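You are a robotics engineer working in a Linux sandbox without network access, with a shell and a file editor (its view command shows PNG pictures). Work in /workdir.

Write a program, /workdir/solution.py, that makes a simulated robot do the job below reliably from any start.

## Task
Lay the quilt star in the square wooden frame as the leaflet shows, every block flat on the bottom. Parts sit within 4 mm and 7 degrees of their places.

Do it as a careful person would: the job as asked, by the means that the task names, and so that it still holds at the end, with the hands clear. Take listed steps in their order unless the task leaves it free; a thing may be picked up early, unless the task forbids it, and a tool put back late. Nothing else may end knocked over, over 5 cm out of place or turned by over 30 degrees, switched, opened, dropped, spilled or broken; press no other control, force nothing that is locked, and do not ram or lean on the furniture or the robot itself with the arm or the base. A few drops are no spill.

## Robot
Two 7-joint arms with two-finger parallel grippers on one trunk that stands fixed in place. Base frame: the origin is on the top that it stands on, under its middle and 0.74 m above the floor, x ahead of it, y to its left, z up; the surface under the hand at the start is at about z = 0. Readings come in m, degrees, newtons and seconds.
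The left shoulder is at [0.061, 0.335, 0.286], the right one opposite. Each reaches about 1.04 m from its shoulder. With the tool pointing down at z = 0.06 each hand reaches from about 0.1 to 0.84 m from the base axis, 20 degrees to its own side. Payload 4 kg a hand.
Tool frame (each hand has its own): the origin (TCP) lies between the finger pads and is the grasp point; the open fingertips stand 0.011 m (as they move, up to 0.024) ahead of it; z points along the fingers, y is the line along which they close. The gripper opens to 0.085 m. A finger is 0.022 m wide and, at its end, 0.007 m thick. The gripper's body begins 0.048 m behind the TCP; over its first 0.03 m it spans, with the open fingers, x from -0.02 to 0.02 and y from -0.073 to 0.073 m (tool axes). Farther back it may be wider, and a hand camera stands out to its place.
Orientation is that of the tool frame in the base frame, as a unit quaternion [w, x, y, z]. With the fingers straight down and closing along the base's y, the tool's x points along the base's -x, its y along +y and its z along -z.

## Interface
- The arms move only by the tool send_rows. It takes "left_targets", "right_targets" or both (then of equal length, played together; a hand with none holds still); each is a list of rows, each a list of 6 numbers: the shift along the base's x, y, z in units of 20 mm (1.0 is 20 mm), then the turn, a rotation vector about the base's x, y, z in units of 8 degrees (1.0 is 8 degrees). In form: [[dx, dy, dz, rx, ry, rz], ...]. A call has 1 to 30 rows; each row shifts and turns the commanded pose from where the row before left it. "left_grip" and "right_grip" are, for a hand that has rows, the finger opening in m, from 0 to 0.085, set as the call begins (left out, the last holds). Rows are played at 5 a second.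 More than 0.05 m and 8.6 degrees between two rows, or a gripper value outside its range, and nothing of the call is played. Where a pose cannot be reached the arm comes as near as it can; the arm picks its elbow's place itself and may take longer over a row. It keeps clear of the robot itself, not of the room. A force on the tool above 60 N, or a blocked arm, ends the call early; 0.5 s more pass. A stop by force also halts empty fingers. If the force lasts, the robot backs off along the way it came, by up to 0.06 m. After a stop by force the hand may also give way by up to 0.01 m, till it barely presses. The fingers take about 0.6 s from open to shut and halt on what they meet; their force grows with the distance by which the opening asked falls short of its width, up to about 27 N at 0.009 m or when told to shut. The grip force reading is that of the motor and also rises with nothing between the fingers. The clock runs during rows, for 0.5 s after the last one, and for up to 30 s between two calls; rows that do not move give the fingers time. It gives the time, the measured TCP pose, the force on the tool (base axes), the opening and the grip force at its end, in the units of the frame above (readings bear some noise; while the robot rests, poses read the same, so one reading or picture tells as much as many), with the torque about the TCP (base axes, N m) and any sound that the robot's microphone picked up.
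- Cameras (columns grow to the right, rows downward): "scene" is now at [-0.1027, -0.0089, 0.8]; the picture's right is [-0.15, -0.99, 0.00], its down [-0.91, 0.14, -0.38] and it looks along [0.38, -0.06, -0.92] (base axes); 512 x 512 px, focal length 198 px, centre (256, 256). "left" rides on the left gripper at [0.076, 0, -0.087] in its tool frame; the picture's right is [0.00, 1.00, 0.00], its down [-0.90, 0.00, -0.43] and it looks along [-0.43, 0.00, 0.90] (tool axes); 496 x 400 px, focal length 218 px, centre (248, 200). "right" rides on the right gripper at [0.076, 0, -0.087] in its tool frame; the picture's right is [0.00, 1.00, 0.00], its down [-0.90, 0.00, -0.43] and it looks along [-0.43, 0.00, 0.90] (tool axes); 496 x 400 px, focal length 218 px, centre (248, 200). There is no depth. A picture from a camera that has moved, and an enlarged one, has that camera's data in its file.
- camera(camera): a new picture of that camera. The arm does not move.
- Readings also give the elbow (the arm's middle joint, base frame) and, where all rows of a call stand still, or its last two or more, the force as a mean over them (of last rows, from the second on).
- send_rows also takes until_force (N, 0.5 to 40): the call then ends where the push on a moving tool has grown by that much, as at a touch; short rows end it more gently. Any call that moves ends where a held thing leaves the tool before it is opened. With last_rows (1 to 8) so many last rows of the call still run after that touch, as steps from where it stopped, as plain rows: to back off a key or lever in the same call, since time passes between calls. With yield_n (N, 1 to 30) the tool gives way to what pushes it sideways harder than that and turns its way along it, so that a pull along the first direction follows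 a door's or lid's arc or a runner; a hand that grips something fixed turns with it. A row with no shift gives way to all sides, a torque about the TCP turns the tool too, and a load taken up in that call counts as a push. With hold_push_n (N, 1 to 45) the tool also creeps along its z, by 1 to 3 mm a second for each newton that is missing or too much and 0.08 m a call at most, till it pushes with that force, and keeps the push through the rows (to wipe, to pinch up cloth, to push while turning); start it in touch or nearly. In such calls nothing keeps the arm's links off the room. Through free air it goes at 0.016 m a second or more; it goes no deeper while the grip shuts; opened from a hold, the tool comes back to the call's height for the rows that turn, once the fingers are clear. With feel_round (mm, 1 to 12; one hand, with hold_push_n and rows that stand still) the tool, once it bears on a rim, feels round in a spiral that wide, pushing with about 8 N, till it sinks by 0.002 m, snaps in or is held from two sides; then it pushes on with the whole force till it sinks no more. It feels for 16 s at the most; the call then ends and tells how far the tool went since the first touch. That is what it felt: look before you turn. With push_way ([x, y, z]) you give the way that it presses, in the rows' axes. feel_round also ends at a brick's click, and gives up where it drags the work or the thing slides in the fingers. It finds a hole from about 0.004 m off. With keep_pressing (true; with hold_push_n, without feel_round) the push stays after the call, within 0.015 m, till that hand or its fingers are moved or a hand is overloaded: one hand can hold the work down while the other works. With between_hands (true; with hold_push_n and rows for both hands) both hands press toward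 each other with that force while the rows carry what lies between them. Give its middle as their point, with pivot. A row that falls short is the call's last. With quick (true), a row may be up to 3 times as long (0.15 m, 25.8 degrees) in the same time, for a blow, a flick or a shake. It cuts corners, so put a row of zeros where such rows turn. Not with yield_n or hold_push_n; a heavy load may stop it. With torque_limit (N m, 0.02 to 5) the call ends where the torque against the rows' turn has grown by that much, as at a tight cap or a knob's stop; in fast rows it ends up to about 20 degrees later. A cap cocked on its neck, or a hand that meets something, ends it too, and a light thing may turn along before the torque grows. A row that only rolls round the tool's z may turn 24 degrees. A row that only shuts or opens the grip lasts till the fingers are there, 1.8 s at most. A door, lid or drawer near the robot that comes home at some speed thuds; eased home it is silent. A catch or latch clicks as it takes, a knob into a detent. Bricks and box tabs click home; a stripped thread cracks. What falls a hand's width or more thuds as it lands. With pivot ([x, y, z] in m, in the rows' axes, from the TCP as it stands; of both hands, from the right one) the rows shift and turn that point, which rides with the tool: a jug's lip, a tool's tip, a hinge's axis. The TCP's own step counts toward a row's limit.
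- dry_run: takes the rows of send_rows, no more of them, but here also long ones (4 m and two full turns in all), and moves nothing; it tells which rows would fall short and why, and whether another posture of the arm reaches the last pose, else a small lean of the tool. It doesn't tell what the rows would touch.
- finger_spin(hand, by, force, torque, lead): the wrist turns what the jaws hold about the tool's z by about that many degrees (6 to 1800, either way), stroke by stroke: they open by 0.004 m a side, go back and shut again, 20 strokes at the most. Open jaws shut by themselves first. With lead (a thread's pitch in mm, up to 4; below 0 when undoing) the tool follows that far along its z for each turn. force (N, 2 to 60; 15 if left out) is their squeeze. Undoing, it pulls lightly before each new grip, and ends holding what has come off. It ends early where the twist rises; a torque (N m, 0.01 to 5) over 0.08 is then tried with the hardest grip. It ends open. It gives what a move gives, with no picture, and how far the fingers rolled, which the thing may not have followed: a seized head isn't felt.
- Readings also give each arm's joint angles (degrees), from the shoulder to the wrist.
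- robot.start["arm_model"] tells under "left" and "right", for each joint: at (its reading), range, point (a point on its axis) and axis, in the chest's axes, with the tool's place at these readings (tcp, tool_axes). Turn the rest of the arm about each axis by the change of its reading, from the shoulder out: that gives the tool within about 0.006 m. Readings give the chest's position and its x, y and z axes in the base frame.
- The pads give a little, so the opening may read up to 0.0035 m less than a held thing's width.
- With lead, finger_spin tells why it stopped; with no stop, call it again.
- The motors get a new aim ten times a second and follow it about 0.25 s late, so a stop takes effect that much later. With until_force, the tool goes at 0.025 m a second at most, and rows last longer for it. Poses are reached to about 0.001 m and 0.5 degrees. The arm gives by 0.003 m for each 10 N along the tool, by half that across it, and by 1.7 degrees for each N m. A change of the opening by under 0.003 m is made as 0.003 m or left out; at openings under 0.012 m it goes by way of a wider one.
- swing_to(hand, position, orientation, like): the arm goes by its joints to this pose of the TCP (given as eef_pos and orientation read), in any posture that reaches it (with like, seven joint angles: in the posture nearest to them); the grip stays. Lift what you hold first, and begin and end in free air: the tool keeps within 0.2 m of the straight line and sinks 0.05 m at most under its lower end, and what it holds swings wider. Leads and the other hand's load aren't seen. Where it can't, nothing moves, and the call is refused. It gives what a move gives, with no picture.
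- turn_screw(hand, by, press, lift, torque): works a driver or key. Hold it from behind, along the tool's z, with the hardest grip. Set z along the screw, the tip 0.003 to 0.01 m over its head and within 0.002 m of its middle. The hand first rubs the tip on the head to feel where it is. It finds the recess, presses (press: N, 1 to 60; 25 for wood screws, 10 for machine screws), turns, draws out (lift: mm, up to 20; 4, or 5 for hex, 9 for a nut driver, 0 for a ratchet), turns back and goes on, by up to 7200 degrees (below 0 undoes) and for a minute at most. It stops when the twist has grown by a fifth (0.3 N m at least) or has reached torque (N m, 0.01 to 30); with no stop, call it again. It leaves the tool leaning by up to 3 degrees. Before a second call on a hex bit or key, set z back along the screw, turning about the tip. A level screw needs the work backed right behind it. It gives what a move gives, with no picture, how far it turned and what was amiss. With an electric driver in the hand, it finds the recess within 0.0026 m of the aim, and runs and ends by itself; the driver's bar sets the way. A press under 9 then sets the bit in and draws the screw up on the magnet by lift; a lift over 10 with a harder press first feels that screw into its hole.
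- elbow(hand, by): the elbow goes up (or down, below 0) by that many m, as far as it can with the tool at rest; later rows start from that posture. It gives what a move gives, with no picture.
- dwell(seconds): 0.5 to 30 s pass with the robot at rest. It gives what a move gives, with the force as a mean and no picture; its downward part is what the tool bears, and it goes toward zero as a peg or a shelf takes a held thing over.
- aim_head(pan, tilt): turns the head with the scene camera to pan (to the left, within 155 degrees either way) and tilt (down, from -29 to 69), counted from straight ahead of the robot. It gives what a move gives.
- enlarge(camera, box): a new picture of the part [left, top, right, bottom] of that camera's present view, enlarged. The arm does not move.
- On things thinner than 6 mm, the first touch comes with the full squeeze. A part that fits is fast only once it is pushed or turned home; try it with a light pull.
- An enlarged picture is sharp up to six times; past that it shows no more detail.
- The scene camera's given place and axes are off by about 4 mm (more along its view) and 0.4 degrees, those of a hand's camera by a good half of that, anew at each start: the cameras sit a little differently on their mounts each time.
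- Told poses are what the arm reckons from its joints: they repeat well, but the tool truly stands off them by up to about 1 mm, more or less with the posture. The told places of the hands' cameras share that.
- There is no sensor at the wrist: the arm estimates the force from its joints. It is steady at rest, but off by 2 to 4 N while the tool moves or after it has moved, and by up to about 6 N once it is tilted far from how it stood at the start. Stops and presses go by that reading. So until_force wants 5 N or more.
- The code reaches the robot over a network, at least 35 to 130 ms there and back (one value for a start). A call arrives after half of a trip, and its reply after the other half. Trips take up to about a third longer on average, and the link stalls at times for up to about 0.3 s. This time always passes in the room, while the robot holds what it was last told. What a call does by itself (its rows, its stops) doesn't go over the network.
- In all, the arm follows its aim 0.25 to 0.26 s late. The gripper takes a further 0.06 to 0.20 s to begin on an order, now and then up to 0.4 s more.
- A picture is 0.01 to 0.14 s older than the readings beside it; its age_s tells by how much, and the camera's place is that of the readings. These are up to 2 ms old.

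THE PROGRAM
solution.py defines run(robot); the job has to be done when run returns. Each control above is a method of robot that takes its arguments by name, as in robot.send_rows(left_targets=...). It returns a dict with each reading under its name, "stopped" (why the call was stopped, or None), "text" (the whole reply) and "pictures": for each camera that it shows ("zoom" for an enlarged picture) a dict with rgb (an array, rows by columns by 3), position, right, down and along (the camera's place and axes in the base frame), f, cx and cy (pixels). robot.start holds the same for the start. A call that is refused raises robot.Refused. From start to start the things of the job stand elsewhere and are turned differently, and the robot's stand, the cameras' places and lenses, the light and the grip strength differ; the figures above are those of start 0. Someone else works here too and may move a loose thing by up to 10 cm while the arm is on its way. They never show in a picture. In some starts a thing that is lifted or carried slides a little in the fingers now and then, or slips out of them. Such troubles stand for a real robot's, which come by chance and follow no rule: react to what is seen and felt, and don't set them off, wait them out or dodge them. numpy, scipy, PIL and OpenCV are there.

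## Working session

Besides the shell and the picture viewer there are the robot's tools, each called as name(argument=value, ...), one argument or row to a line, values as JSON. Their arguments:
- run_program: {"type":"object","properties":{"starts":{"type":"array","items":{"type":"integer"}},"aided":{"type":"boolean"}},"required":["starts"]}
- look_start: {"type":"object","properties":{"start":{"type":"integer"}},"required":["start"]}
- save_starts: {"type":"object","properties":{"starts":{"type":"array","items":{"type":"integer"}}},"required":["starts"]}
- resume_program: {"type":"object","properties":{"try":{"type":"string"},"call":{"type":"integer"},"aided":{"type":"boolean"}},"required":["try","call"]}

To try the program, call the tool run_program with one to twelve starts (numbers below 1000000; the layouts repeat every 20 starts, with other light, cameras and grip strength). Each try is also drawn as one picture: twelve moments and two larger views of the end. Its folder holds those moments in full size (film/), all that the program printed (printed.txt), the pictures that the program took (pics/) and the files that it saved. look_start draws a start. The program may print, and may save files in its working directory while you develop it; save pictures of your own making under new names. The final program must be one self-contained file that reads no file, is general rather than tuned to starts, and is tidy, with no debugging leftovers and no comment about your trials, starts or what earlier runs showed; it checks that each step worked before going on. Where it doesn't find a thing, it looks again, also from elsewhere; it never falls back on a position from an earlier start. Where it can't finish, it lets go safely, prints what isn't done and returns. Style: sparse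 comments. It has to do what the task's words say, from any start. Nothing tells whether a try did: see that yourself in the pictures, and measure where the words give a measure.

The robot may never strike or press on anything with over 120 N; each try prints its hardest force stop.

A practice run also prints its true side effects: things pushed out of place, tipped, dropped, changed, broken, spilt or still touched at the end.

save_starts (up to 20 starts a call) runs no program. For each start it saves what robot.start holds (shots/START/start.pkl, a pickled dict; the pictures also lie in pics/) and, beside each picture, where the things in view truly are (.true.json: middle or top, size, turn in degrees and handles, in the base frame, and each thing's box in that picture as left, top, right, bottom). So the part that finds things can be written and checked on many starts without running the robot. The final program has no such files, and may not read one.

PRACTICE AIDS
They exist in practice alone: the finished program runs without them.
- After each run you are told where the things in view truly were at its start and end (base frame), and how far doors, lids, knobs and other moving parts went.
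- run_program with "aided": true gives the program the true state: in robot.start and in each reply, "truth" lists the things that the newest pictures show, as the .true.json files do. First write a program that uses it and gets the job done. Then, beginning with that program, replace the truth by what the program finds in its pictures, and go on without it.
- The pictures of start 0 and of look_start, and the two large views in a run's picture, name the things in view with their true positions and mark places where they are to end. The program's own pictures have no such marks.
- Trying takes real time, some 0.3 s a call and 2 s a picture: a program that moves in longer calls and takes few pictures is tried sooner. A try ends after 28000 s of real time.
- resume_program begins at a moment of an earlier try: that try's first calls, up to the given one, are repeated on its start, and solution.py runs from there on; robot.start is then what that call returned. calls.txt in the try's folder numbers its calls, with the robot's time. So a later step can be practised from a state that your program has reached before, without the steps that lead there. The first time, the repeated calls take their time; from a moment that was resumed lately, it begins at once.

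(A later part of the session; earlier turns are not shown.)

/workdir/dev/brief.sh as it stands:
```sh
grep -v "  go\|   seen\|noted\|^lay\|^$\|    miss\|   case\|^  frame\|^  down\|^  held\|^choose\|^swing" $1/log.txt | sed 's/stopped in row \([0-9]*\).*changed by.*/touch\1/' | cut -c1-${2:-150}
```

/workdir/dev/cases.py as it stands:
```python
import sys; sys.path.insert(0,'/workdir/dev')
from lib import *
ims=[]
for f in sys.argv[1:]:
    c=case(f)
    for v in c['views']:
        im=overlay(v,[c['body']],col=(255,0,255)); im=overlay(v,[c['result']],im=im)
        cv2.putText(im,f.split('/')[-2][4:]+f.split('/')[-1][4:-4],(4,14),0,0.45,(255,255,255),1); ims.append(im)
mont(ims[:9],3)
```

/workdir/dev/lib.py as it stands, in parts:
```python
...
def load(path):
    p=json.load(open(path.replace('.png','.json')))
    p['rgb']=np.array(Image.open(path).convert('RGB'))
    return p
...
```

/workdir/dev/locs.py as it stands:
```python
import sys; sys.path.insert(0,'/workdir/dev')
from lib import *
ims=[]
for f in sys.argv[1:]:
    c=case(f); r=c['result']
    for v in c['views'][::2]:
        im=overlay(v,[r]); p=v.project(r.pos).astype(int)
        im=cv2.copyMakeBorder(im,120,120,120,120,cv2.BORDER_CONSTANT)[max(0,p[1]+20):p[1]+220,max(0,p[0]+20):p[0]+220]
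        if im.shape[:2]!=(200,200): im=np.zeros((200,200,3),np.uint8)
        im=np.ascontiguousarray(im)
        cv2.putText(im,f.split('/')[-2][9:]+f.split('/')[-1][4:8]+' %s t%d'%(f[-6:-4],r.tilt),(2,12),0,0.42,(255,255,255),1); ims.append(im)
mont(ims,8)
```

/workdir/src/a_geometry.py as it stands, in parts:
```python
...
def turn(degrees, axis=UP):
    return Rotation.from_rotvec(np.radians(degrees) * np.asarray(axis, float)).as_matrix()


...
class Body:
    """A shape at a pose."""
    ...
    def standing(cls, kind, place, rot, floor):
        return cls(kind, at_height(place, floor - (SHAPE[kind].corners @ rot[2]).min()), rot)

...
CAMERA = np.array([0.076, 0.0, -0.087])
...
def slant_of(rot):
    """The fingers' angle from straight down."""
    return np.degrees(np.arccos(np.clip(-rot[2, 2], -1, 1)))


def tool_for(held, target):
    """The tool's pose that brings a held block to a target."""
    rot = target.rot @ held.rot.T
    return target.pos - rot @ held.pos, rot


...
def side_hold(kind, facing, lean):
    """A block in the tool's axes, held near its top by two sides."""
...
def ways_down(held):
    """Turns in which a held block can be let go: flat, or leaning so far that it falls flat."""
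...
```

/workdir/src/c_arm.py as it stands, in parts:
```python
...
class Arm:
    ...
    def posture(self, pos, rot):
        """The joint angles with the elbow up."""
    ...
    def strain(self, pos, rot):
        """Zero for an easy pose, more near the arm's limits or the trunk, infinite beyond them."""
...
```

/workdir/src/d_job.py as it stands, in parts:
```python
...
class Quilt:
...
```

View /tmp/m.png

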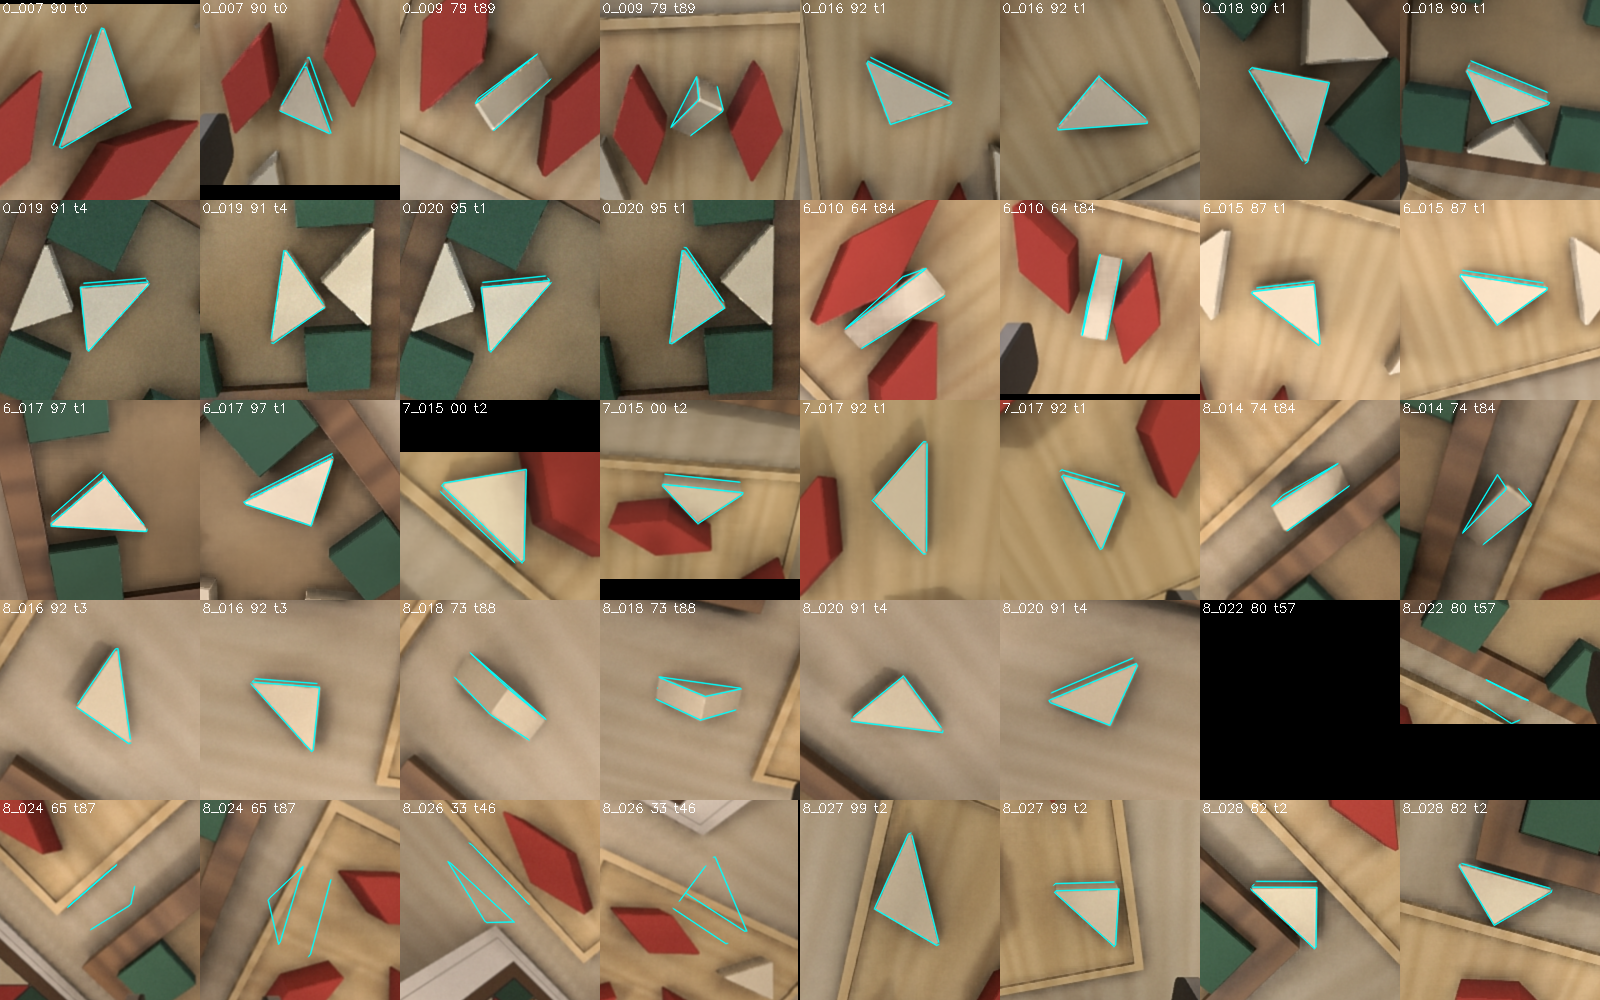

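```bash
cd /workdir && python3 dev/locs.py $(ls runs/012*/case*locate_* | grep -v tri | head -28); bash dev/brief.sh runs/012_start8 200 | grep -B7 -A22 "413.8 -111.1" | grep "DROP\|reloc\|locate\|noted\|take" | head -12; grep -n "DROP" runs/012_start8/log.txt
```

```text
   locate triangle 13.8 s (([247.4 -38.6 8.8],5,0.91))
relocate triangle [254.1 -36.3 15.6] 0.91
take right [245.8 -39.9 34.4] -54 slant 5 cost 2.2 open 0.04182
DROP triangle [331.2 -27.3 95.8]
   locate triangle 18.8 s (([413.8 -111.1 51.1],58,0.8),([240.8 -51.9 20.7],56,0.63),([276.7 -137.4 22.8],53,0.47))
relocate triangle [330.1 -27.2 14.5] 0.8
take left [409.4 -123.6 67.9] -69 slant 28 cost 3.5 open 0.04182
   locate triangle 6.3 s (([444.5 -149.4 79.8],88,0.65),([468.0 -149.1 73.6],87,0.51))
relocate triangle [413.8 -111.1 51.1] 0.65
take left [425.5 -148.3 122.5] 1 slant 2 cost 0.9 open 0.027
   locate triangle 4.1 s (([502.0 -231.0 59.4],47,0.33),([500.7 -255.7 63.4],50,0.3),([520.9 -242.5 27.6],89,0.15))
relocate triangle [443.7 -147.7 79.8] 0.33
38:DROP square [438.6 175.0 93.7]
90:DROP square [360.1 264.2 88.9]
143:DROP square [413.6 145.3 88.5]
167:DROP square [400.2 114.7 88.4]
259:DROP triangle [372.9 -219.2 95.4]
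281:DROP triangle [401.4 -134.5 91.5]
345:DROP triangle [283.0 -76.6 90.9]
411:DROP triangle [331.2 -27.3 95.8]
542:DROP triangle [461.7 -301.6 90.0]
631:DROP triangle [344.1 -152.9 95.1]
```

View /tmp/m.png

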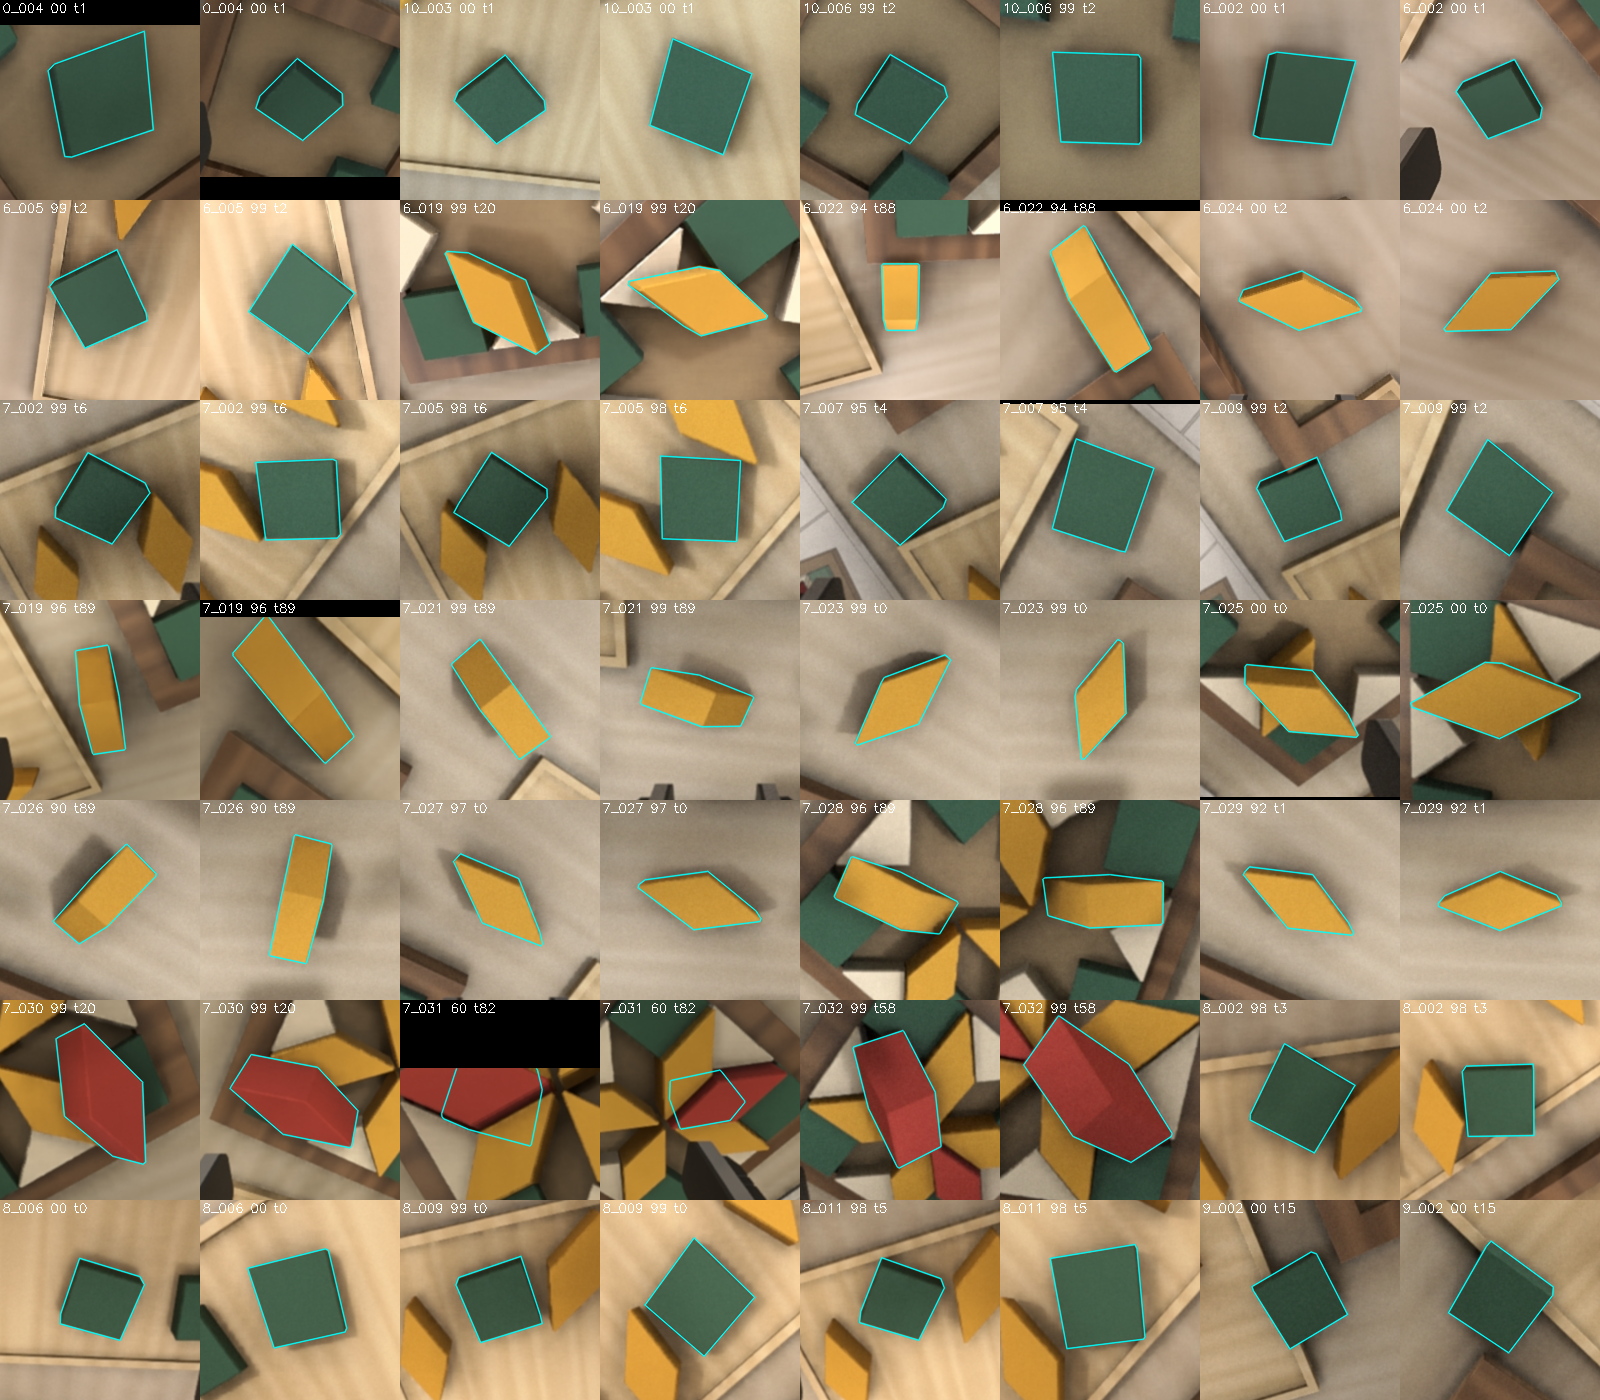

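```bash
cd /workdir && cat runs/012*/log.txt | grep "^  frame" | awk '{print $(NF-1)}' | sort -n | awk '{a[NR]=$1} END{print NR, a[1],a[2],a[3],a[int(NR*.05)],a[int(NR*.25)],a[int(NR/2)]}'; python3 - <<'EOF'
import sys; sys.path.insert(0,'/workdir/dev')
from lib import *
import lib
class R:
    start=pickle.load(open('/workdir/shots/9/start.pkl','rb'))
q=Quilt(R)
arm=q.arms[0]
for lean in (45,-20):
  held=side_hold('square',0,lean)
  for rot in ways_down(held):
    for yaw in range(0,360,60):
        t=Body.standing('square',(0.4,0.15),turn(yaw)@rot,0.006); p,r=tool_for(held,t)
        print(lean,yaw,round(slant_of(r)),(p+r@CAMERA).round(3),arm.strain(p,r),arm.posture(p,r).round())
EOF
python3 dev/cases.py $(ls runs/012*/case*rim* | awk -F_ '{print $NF,$0}' | sort -n | head -6 | cut -d' ' -f2)
```

```text
135 0.49 0.59 0.61 0.75 0.95 0.99
45 0 45 [0.385 0.15  0.148] inf [-58.  53.  -0. 150. 136.  60. 158.]
45 60 45 [0.392 0.137 0.148] inf [ -59.   52.   -0.  108.   48.   57. -159.]
45 120 45 [0.408 0.137 0.148] inf [ -40.   63.   -0.   74.   14.   87. -166.]
45 180 45 [0.415 0.15  0.148] inf [-18.  63.   0.  73. -12.  88. 168.]
45 240 45 [0.408 0.163 0.148] inf [  2.  52.   0. 105. -44.  59. 158.]
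45 300 45 [0.392 0.163 0.148] inf [   4.   51.   -0.  147. -129.   55. -159.]
-20 0 20 [0.505 0.15  0.09 ] 0.0 [-22.  46.  -0.  99.  -9.  55. -15.]
-20 60 20 [0.452 0.241 0.09 ] 0.0 [-12.  40.   0. 115. -33.  36. -43.]
-20 120 20 [0.348 0.241 0.09 ] 0.0 [ -17.   34.    0.  135. -105.   14.  -32.]
-20 180 20 [0.295 0.15  0.09 ] 0.0 [-38.  34.   0. 136. 115.  13.  28.]
-20 240 20 [0.348 0.059 0.09 ] 0.0 [-44.  39.   0. 116.  36.  35.  45.]
-20 300 20 [0.452 0.059 0.09 ] 0.0 [-35.  45.  -0.  99.  10.  54.  18.]
```

View /tmp/m.png

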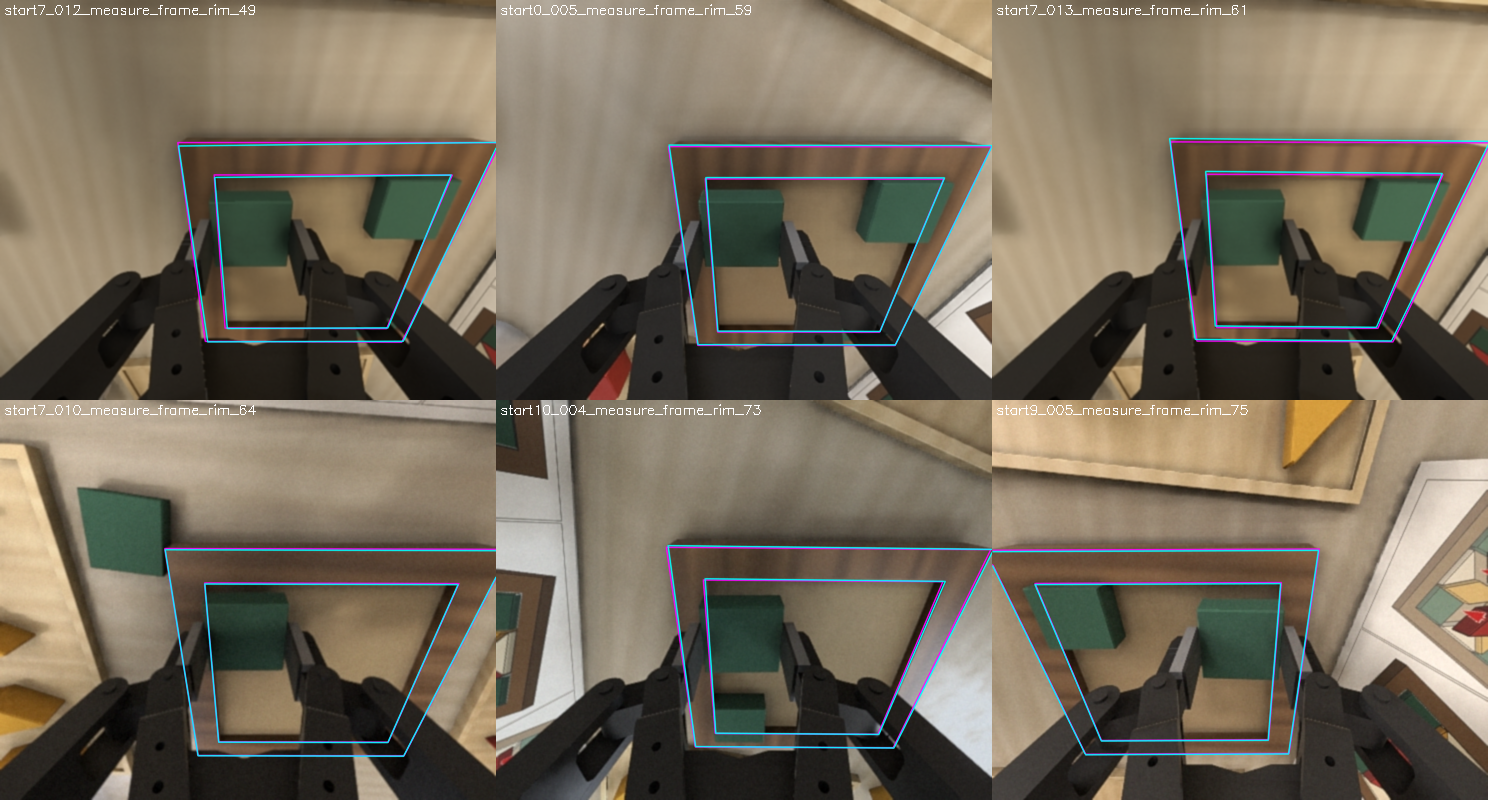

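```bash
cd /workdir && ls && wc -l src/*.py && cat src/a_geometry.py
```

```text
bak
dev
pics
runs
shots
solution.py
src
start0
  281 src/a_geometry.py
  390 src/b_vision.py
  205 src/c_arm.py
  621 src/d_job.py
 1497 total
"""Lays the quilt star of the leaflet in the wooden frame."""
import itertools
from collections import namedtuple

import cv2
import numpy as np
from scipy import ndimage
from scipy.optimize import linear_sum_assignment
from scipy.spatial import ConvexHull
from scipy.spatial.transform import Rotation

MM = 0.001
UP = np.array([0.0, 0.0, 1.0])

# ---------------------------------------------------------------- the parts

SIDE = 45 * MM
CHAMFER = 0.7 * MM
FRAME_HALF, OPENING_HALF = 100 * MM, 78.8 * MM
FRAME_FLOOR, FRAME_RIM, TRAY_FLOOR = 14 * MM, 22 * MM, 6 * MM
ORDER = ("square", "triangle", "yellow", "red")
HEIGHT = {"square": 17 * MM, "triangle": 17 * MM, "yellow": 25 * MM, "red": 33 * MM, "frame": FRAME_RIM}
SYMMETRY = {"square": 90, "triangle": 360, "yellow": 180, "red": 180, "frame": 90}

_DIAMOND = [(39.3, -0.95), (39.3, 0.95), (0, 17.22), (-39.3, 0.95), (-39.3, -0.95), (0, -17.22)]
_SQUARE = [(1, -1), (1, 1), (-1, 1), (-1, -1)]
OUTLINE = {
    "square": np.array(_SQUARE) * SIDE / 2,
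    "triangle": np.array([(29.9, -15.91), (29.9, -14.0), (0, 15.91), (-29.9, -14.0), (-29.9, -15.91)]) * MM,
    "yellow": np.array(_DIAMOND) * MM,
    "red": np.array(_DIAMOND) * MM,
    "frame": np.array(_SQUARE) * FRAME_HALF,
}


def turn(degrees, axis=UP):
    return Rotation.from_rotvec(np.radians(degrees) * np.asarray(axis, float)).as_matrix()


def wrap(degrees, period=360):
    return (degrees + period / 2) % period - period / 2


def heading(degrees):
    return np.array([np.cos(np.radians(degrees)), np.sin(np.radians(degrees)), 0.0])


def bearing(vector):
    return np.degrees(np.arctan2(vector[1], vector[0]))


def spacing(a, b):
    return np.hypot(a[0] - b[0], a[1] - b[1])


def unit(vector):
    return vector / max(np.linalg.norm(vector), 1e-9)


def at_height(point, z):
    return np.array([point[0], point[1], z])


def outward_normals(outline):
    edges = np.roll(outline, -1, 0) - outline
    return np.stack([edges[:, 1], -edges[:, 0]], 1) / np.linalg.norm(edges, axis=1)[:, None]


def inset(outline, by):
    after = outward_normals(outline)
    before = np.roll(after, 1, 0)
    return outline - by * (after + before) / (1 + (after * before).sum(1))[:, None]


def ring(outline, z):
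    return np.column_stack([outline, np.full(len(outline), z)])


class Shape:
    """A convex body about its own middle."""

    def __init__(self, corners):
        self.corners = np.asarray(corners, float)
        self.planes = np.unique(ConvexHull(self.corners).equations.round(6), axis=0)
        self.radius = np.linalg.norm(self.corners, axis=1).max()

    @classmethod
    def prism(cls, outline, height, chamfer):
        top, cap = height / 2, inset(outline, chamfer)
        return cls(np.vstack([ring(cap, top), ring(outline, top - chamfer),
                              ring(outline, chamfer - top), ring(cap, -top)]))

    @classmethod
    def box(cls, xs, ys, zs):
        return cls(list(itertools.product(xs, ys, zs)))


SHAPE = {kind: Shape.prism(OUTLINE[kind], HEIGHT[kind], 0.0 if kind == "frame" else CHAMFER) for kind in OUTLINE}
WALL = Shape.box((OPENING_HALF, FRAME_HALF), (-FRAME_HALF, FRAME_HALF), (-FRAME_RIM / 2, FRAME_RIM / 2))


class Body:
    """A shape at a pose."""

    def __init__(self, kind, pos, rot, shape=None):
        self.kind, self.shape = kind, shape or SHAPE[kind]
        self.pos, self.rot = np.array(pos, float), np.array(rot, float)
        self.examined = False

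    @classmethod
    def standing(cls, kind, place, rot, floor):
        return cls(kind, at_height(place, floor - (SHAPE[kind].corners @ rot[2]).min()), rot)

    @classmethod
    def flat(cls, kind, place, yaw, floor):
        return cls.standing(kind, place, turn(yaw), floor)

    @property
    def yaw(self):
        return bearing(self.rot[:, 0])

    @property
    def tilt(self):
        return np.degrees(np.arccos(min(1.0, abs(self.rot[2, 2]))))

    @property
    def corners(self):
        return self.world(self.shape.corners)

    @property
    def top(self):
        return self.corners[:, 2].max()

    @property
    def foot(self):
        return self.corners[:, 2].min()

    def world(self, points):
        return np.asarray(points) @ self.rot.T + self.pos

    def local(self, points):
        return (np.asarray(points) - self.pos) @ self.rot

    def moved(self, shift, rotvec=(0, 0, 0)):
        return Body(self.kind, self.pos + shift, Rotation.from_rotvec(rotvec).as_matrix() @ self.rot, self.shape)

    def into(self, pos, rot):
        """This body as seen from the axes (pos, rot)."""
        return Body(self.kind, rot.T @ (self.pos - pos), rot.T @ self.rot, self.shape)

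    def out_of(self, pos, rot):
        return Body(self.kind, rot @ self.pos + pos, rot @ self.rot, self.shape)

    def distance(self, points):
        """A lower bound of each point's distance from the body, below zero inside it."""
        planes = self.shape.planes
        return (self.local(points) @ planes[:, :3].T + planes[:, 3]).max(-1)

    def hides(self, eye, points, margin):
        planes = self.shape.planes
        start = planes[:, :3] @ self.local(eye) + planes[:, 3] - margin
        rate = self.local(points) @ planes[:, :3].T + planes[:, 3] - margin - start
        with np.errstate(divide="ignore", invalid="ignore"):
            crossing = -start / rate
        enters = np.where(rate < 0, crossing, 0).max(1).clip(0)
        leaves = np.where(rate >= 0, crossing, 1).min(1).clip(None, 1)
        return enters < leaves


def walls(frame):
    return [Body("wall", frame.pos, frame.rot @ turn(angle), WALL) for angle in (0, 90, 180, 270)]


def gaps(body, other, shifts):
    """The gap between two flat bodies as seen from above, for each shift of the first."""
    mine, theirs = (b.corners[:, :2] for b in (body, other))
    mine, theirs = (points[ConvexHull(points).vertices] for points in (mine, theirs))
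    normals = np.vstack([outward_normals(mine), -outward_normals(theirs)])
    return ((theirs @ normals.T).min(0) - (mine @ normals.T).max(0) - shifts[:, :2] @ normals.T).max(1)


def seat(kind, quarter):
    """A block's place in the frame's axes. Corners and sides lie at the walls, which leaves the star its play."""
    wall = OPENING_HALF - 0.1 * MM
    star = SIDE * np.cos(np.radians(22.5))
    place, yaw = {
        "square": (np.full(2, wall - SIDE / 2), 0),
        "triangle": ((wall - OUTLINE["triangle"][2, 1], 0), 90),
        "yellow": ((star + 1.7 * MM) * heading(22.5), 22.5),
        "red": ((star + 1.1 * MM) * heading(67.5), 67.5),
    }[kind]
    return Body.flat(kind, place, yaw, FRAME_FLOOR - FRAME_RIM / 2).out_of(np.zeros(3), turn(90 * quarter))


# ---------------------------------------------------------------- the hand

CAMERA = np.array([0.076, 0.0, -0.087])
MOST_SLANT = 56
WIDTH = {"square": SIDE, "triangle": 31.8 * MM, "yellow": 31.9 * MM, "red": 31.9 * MM}
DEPTH = {"square": 6.5 * MM, "triangle": 6.5 * MM, "yellow": 6 * MM, "red": 6 * MM}
FACINGS = {"square": (0, 90, 180, 270), "triangle": (0, 180),
           "yellow": (22.5, -22.5, 157.5, 202.5), "red": (22.5, -22.5, 157.5, 202.5)}


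def tool(facing, lean=0.0):
    """Fingers down with the camera toward `facing`; a lean points the fingers that way."""
    return turn(facing) @ np.diag([1.0, -1.0, -1.0]) @ turn(lean, (0, 1, 0))


def facing_of(rot):
    return bearing(rot[:, 1]) + 90


def slant_of(rot):
    """The fingers' angle from straight down."""
    return np.degrees(np.arccos(np.clip(-rot[2, 2], -1, 1)))


def tool_for(held, target):
    """The tool's pose that brings a held block to a target."""
    rot = target.rot @ held.rot.T
    return target.pos - rot @ held.pos, rot


def fingertip(gap):
    """How far the fingertips stand ahead of the TCP."""
    return np.interp(gap, (0, 0.0205, 0.0323, 0.0454, 0.0605, 0.0704, 0.085),
                     (0.024, 0.0243, 0.0236, 0.0218, 0.019, 0.0163, 0.0111))


def hand_parts(pos, rot, gap):
    """Convex bodies that cover the gripper."""
    tip, half = fingertip(gap), gap / 2

    def slab(width, *section):
        return Shape([(x, y, z) for x in (-width, width) for y, z in section])

    pad = Shape.box((-0.012, 0.012), (half, half + 0.008), (tip - 0.04, tip))
    knuckle = slab(0.015, (half + 0.004, tip - 0.016), (half + 0.014, tip - 0.018),
                   (half + 0.026, tip - 0.045), (half + 0.004, tip - 0.045))
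    link = slab(0.02, (half, tip - 0.038), (half + 0.024, tip - 0.038), (0.045 + 0.7 * half, -0.065), (0.005, -0.07))
    palm = Shape.box((-0.035, 0.035), (-0.04, 0.04), (-0.16, -0.06))
    return [Body("hand", pos, rot @ turn(angle), shape)
            for shape in (pad, knuckle, link) for angle in (0, 180)] + [Body("hand", pos, rot, palm)]


def finger_points(gap):
    """Points on the outside of both fingers, in the tool's axes."""
    section = np.array([(0, 0), (7, 0), (7, 10), (13, 18), (19, 30), (26, 45), (33, 65), (40, 90)]) * MM
    return np.array([(x, side * (gap / 2 + out), fingertip(gap) - back)
                     for x in np.linspace(-0.011, 0.011, 5) for side in (-1, 1) for out, back in section])


def side_hold(kind, facing, lean):
    """A block in the tool's axes, held near its top by two sides."""
    slant = np.sin(np.radians(lean))
    depth = min(DEPTH[kind] + 10 * MM * abs(slant), HEIGHT[kind] - 3.5 * MM - 11 * MM * abs(slant))
    tip = 11 * MM * slant * heading(facing) + (HEIGHT[kind] / 2 - depth) * UP
    rot = tool(facing, lean)
    return Body(kind, np.zeros(3), np.eye(3)).into(tip - fingertip(WIDTH[kind]) * rot[:, 2], rot)


def face_hold(block, sign, lean):
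    """A block that stands on edge, in the tool's axes, held near its highest part by both faces."""
    across = sign * block.rot[:, 2]
    down = unit(across[2] * across - UP)
    rot = np.column_stack([np.cross(across, down), across, down]) @ turn(lean, (0, 1, 0))
    corners = block.into(block.pos, rot).corners
    depth = corners[:, 2].min() + 9 * MM
    middle = corners[corners[:, 2] < depth, 0].mean()
    return block.into(block.pos + rot @ (middle, 0, depth - fingertip(HEIGHT[block.kind])), rot)


def ways_down(held):
    """Turns in which a held block can be let go: flat, or leaning so far that it falls flat."""
    turns = []
    for flat in (np.eye(3), turn(180, (0, 1, 0))):
        rot = flat @ held.rot.T
        if slant_of(rot) < 110:
            turns.append(turn(max(0, slant_of(rot) - MOST_SLANT), unit(np.cross(UP, rot[:, 2]))) @ flat)
    return turns
```

```bash
cd /workdir && cat src/c_arm.py
```

```text
# ---------------------------------------------------------------- moving

UPPER_ARM, FOREARM, HAND_LENGTH = 0.4208, 0.3143, 0.3095
JOINT_SIGNS = {"left": (-1, 1, 1, 1, 1, 1, 1), "right": (1, 1, -1, 1, -1, 1, -1)}
SHOULDER = {"left": np.array([0.06, 0.33, 0.286]), "right": np.array([0.06, -0.33, 0.286])}
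REST = {"left": np.array([0.21, 0.62, 0.18]), "right": np.array([0.49, -0.43, 0.17])}
NEAREST, FARTHEST, WRIST_ROLL = 0.275, 0.71, 135
TRAVEL_HEIGHT = 0.105
MOST_LAG = (3 * MM, 3 * MM, 3 * MM, 1.5)


class Trouble(Exception):
    """A step did not work."""


class Arm:
    def __init__(self, robot, side):
        self.robot, self.side, self.shoulder = robot, side, SHOULDER[side]
        self.camera_error = None
        self.held = None
        self.lag = np.zeros(4)
        self.resting = False
        self._read(robot.start, aim_there=True)
        self.lens = View(robot.start["pictures"][side])
        self.lens.eye, self.lens.axes = self.rot.T @ (self.lens.eye - self.pos), self.rot.T @ self.lens.axes

    def _read(self, reply, aim_there):
        w, x, y, z = reply[self.side + "_orientation"]
        self.pos = np.array(reply[self.side + "_eef_pos"], float)
        self.rot = Rotation.from_quat([x, y, z, w]).as_matrix()
        self.gap = reply[self.side + "_finger_gap"]
        if aim_there:
            self.aim = (self.pos, self.rot)

    def azimuth(self, pos):
        return bearing(pos - self.shoulder)

    def posture(self, pos, rot):
        """The joint angles with the elbow up."""
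        wrist = pos - HAND_LENGTH * rot[:, 2] - self.shoulder
        span = np.linalg.norm(wrist)
        along = wrist / span
        upward = UP - along[2] * along
        ahead = (UPPER_ARM ** 2 + span ** 2 - FOREARM ** 2) / (2 * span)
        elbow = ahead * along + np.sqrt(max(UPPER_ARM ** 2 - ahead ** 2, 1e-6)) * upward / np.linalg.norm(upward)
        angles, axes = [], np.eye(3)
        for link in (elbow, wrist - elbow, rot[:, 2]):
            link = axes.T @ link / np.linalg.norm(link)
            angles += [bearing(link), np.degrees(np.arccos(np.clip(link[2], -1, 1)))]
            axes = axes @ turn(angles[-2]) @ turn(angles[-1], (0, 1, 0))
        return np.array(angles + [bearing(-axes.T @ rot[:, 0])])

    def strain(self, pos, rot):
        """Zero for an easy pose, more near the arm's limits or the trunk, infinite beyond them."""
        wrist = pos - HAND_LENGTH * rot[:, 2]
        span = spacing(wrist, self.shoulder)
        if not NEAREST - 0.005 < span < FARTHEST:
            return np.inf
        angles = self.posture(pos, rot)
        roll = abs(angles[6])
        hand = pos + np.array([(0, 0.04, -0.07), (0, -0.04, -0.07), (0.06, 0, -0.09), (0, 0, -0.2)]) @ rot.T
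        room = min(spacing(point, post) for point in hand for post in (*SHOULDER.values(), (0.01, 0))) - 0.085
        if roll > WRIST_ROLL or angles[5] > 112 or room < 0:
            return np.inf
        return (max(0, roll - 70) / 50) ** 2 + max(0, span - 0.66) * 30 + max(0, 0.03 - room) * 60

    def line(self, start, pos, rot, step=0.04):
        """Poses along a straight line, bent around the shoulder, with the wrist turned the way that it can go."""
        begin, turned = start
        first, last = facing_of(turned), facing_of(rot)
        wrists = [p - HAND_LENGTH * r[:, 2] for p, r in (start, (pos, rot))]
        sweep = wrap(last - first)
        if abs(sweep) > 30:
            before, after = (self.azimuth(wrist) for wrist in wrists)
            sweep = after + wrap(last - after) - before - wrap(first - before)
        slant = turn(-first) @ turned
        tilt = Rotation.from_matrix(turn(-last) @ rot @ slant.T).as_rotvec()
        nearest = min(NEAREST + 0.01, *(spacing(wrist, self.shoulder) for wrist in wrists))
        count = int(max(np.linalg.norm(pos - begin) / step, np.hypot(sweep, np.degrees(np.linalg.norm(tilt))) / 8)) + 1
        while True:
            poses = []
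            for share in np.arange(1, count + 1) / count:
                p = begin + share * (pos - begin)
                r = turn(first + share * sweep) @ Rotation.from_rotvec(share * tilt).as_matrix() @ slant
                wrist = p - HAND_LENGTH * r[:, 2]
                poses.append((p + max(0, nearest - spacing(wrist, self.shoulder)) * heading(self.azimuth(wrist)), r))
            if np.linalg.norm(np.diff([begin] + [p for p, _ in poses], axis=0), axis=1).max() < 0.048:
                return poses
            count += 1

    def route(self, pos, rot, height=TRAVEL_HEIGHT, step=0.04):
        """Up to `height`, across, and down."""
        poses = [self.aim]
        if self.aim[0][2] < height - 2 * MM:
            poses += self.line(self.aim, at_height(self.aim[0], height), self.aim[1], 0.02)
            poses.append(poses[-1])
        poses += self.line(poses[-1], at_height(pos, max(height, pos[2])), rot, step)
        if pos[2] < height - 0.1 * MM:
            poses += [poses[-1]] + self.line(poses[-1], pos, rot, 0.02)
        return poses[1:]

    def _rows(self, poses):
        return [[*map(float, (p - before) / 0.02),
                 *map(float, Rotation.from_matrix(r @ turned.T).as_rotvec(degrees=True) / 8)]
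                for (before, turned), (p, r) in zip([self.aim] + poses, poses)]

    def can_follow(self, poses):
        every = len(poses) // 30 + 1
        rows = self._rows(poses[(len(poses) - 1) % every::every])
        text = self.robot.dry_run(**{self.side + "_targets": rows})["text"]
        if "fall short" in text: log("dry", self.side, text)
        return "fall short" not in text

    def follow(self, poses, gap=None, **options):
        """Returns why the arm was stopped, or None."""
        self.resting = False
        if gap is not None:
            options[self.side + "_grip"] = float(np.clip(gap, 0, 0.085))
        for first in range(0, len(poses), 30):
            part = poses[first:first + 30]
            reply = self.robot.send_rows(**{self.side + "_targets": self._rows(part)}, **options)
            self.aim = part[-1]
            self._read(reply, aim_there=bool(reply["stopped"]))
            log("  go", self.side[0], reply["t"], "aim", part[-1][0] * 1e3, "err", (self.pos - part[-1][0]) * 1e3, Rotation.from_matrix(self.rot @ part[-1][1].T).as_rotvec(degrees=True), "F", reply[self.side + "_ft_force"], "gap", self.gap, "j7", reply[self.side + "_joint angles"][6], "el", np.array(reply[self.side + "_elbow"]) * 100, (reply["stopped"] or "")[:75], [l for l in reply["text"].split("\n") if "sound" in l or "heard" in l] or "")
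            if reply["stopped"]:
                return reply["stopped"]
            if np.linalg.norm(self.pos - self.aim[0]) > 8 * MM:
                self.aim = (self.pos, self.rot)
                return "the arm fell short"
        return None

    def go(self, poses, gap=None):
        stopped = self.follow(poses, gap)
        if stopped:
            raise Trouble(stopped)

    def lead(self, targets, step, force):
        """Takes the held block through the targets, allowing for the arm's lag."""
        poses = [self.aim]
        for target in targets:
            goal = tool_for(self.held, target.moved(self.lag[:3], np.radians(self.lag[3]) * UP))
            poses += self.line(poses[-1], *goal, step)
        return self.follow(poses[1:], until_force=force)

    def settle(self, target, force):
        """Works off what the joints' friction leaves between the held block and a target."""
        for _ in range(4):
            load = self.load
            miss = np.append(target.pos - load.pos, wrap(target.yaw - load.yaw))
            log("    miss", miss * (1e3, 1e3, 1e3, 1))
            if np.hypot(*miss[:2]) < 0.5 * MM and abs(miss[2]) < 1 * MM and abs(miss[3]) < 0.45:
                break
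            self.lag = np.clip(self.lag + 0.9 * miss, -np.array(MOST_LAG), MOST_LAG)
            stopped = self.lead([target], 0.003, force)
            if stopped:
                return stopped
        return None

    def grip(self, gap):
        self.follow([self.aim], gap)

    def release(self):
        self.held = None
        self.grip(self.gap + 7 * MM)
        self.back_off()

    def back_off(self):
        self.go(self.line(self.aim, self.aim[0] - 24 * MM * self.rot[:, 2], self.aim[1], 0.007))

    def swing(self, pos, rot):
        x, y, z, w = map(float, Rotation.from_matrix(rot).as_quat())
        like = self.posture(pos, rot) * JOINT_SIGNS[self.side]
        try:
            reply = self.robot.swing_to(hand=self.side, position=[*map(float, pos)],
                                        orientation=[w, x, y, z], like=[*map(float, like)])
        except self.robot.Refused:
            log("swing refused")
            return False
        self._read(reply, aim_there=True)
        log("swing", self.side, reply["t"], self.pos * 1e3, reply["stopped"], reply[self.side + "_joint angles"])
        return not reply["stopped"]

    def rest_pose(self):
        return REST[self.side], tool(self.azimuth(REST[self.side]))

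    def rest(self):
        if not self.resting:
            self.go(self.route(*self.rest_pose()))
            self.resting = True

    def look(self, point=None, radius=None):
        """A picture from the hand camera, enlarged around a point if one is given."""
        if point is None:
            picture = self.robot.camera(camera=self.side)["pictures"][self.side]
        else:
            box = self.lens.box(self.rot.T @ (point - self.pos), radius)
            picture = self.robot.enlarge(camera=self.side, box=box)["pictures"]["zoom"]
        view = View(picture, hand_parts(self.pos, self.rot, self.gap))
        return view if self.camera_error is None else view.correct(self.camera_error)

    @property
    def load(self):
        return self.held.out_of(self.pos, self.rot)
```

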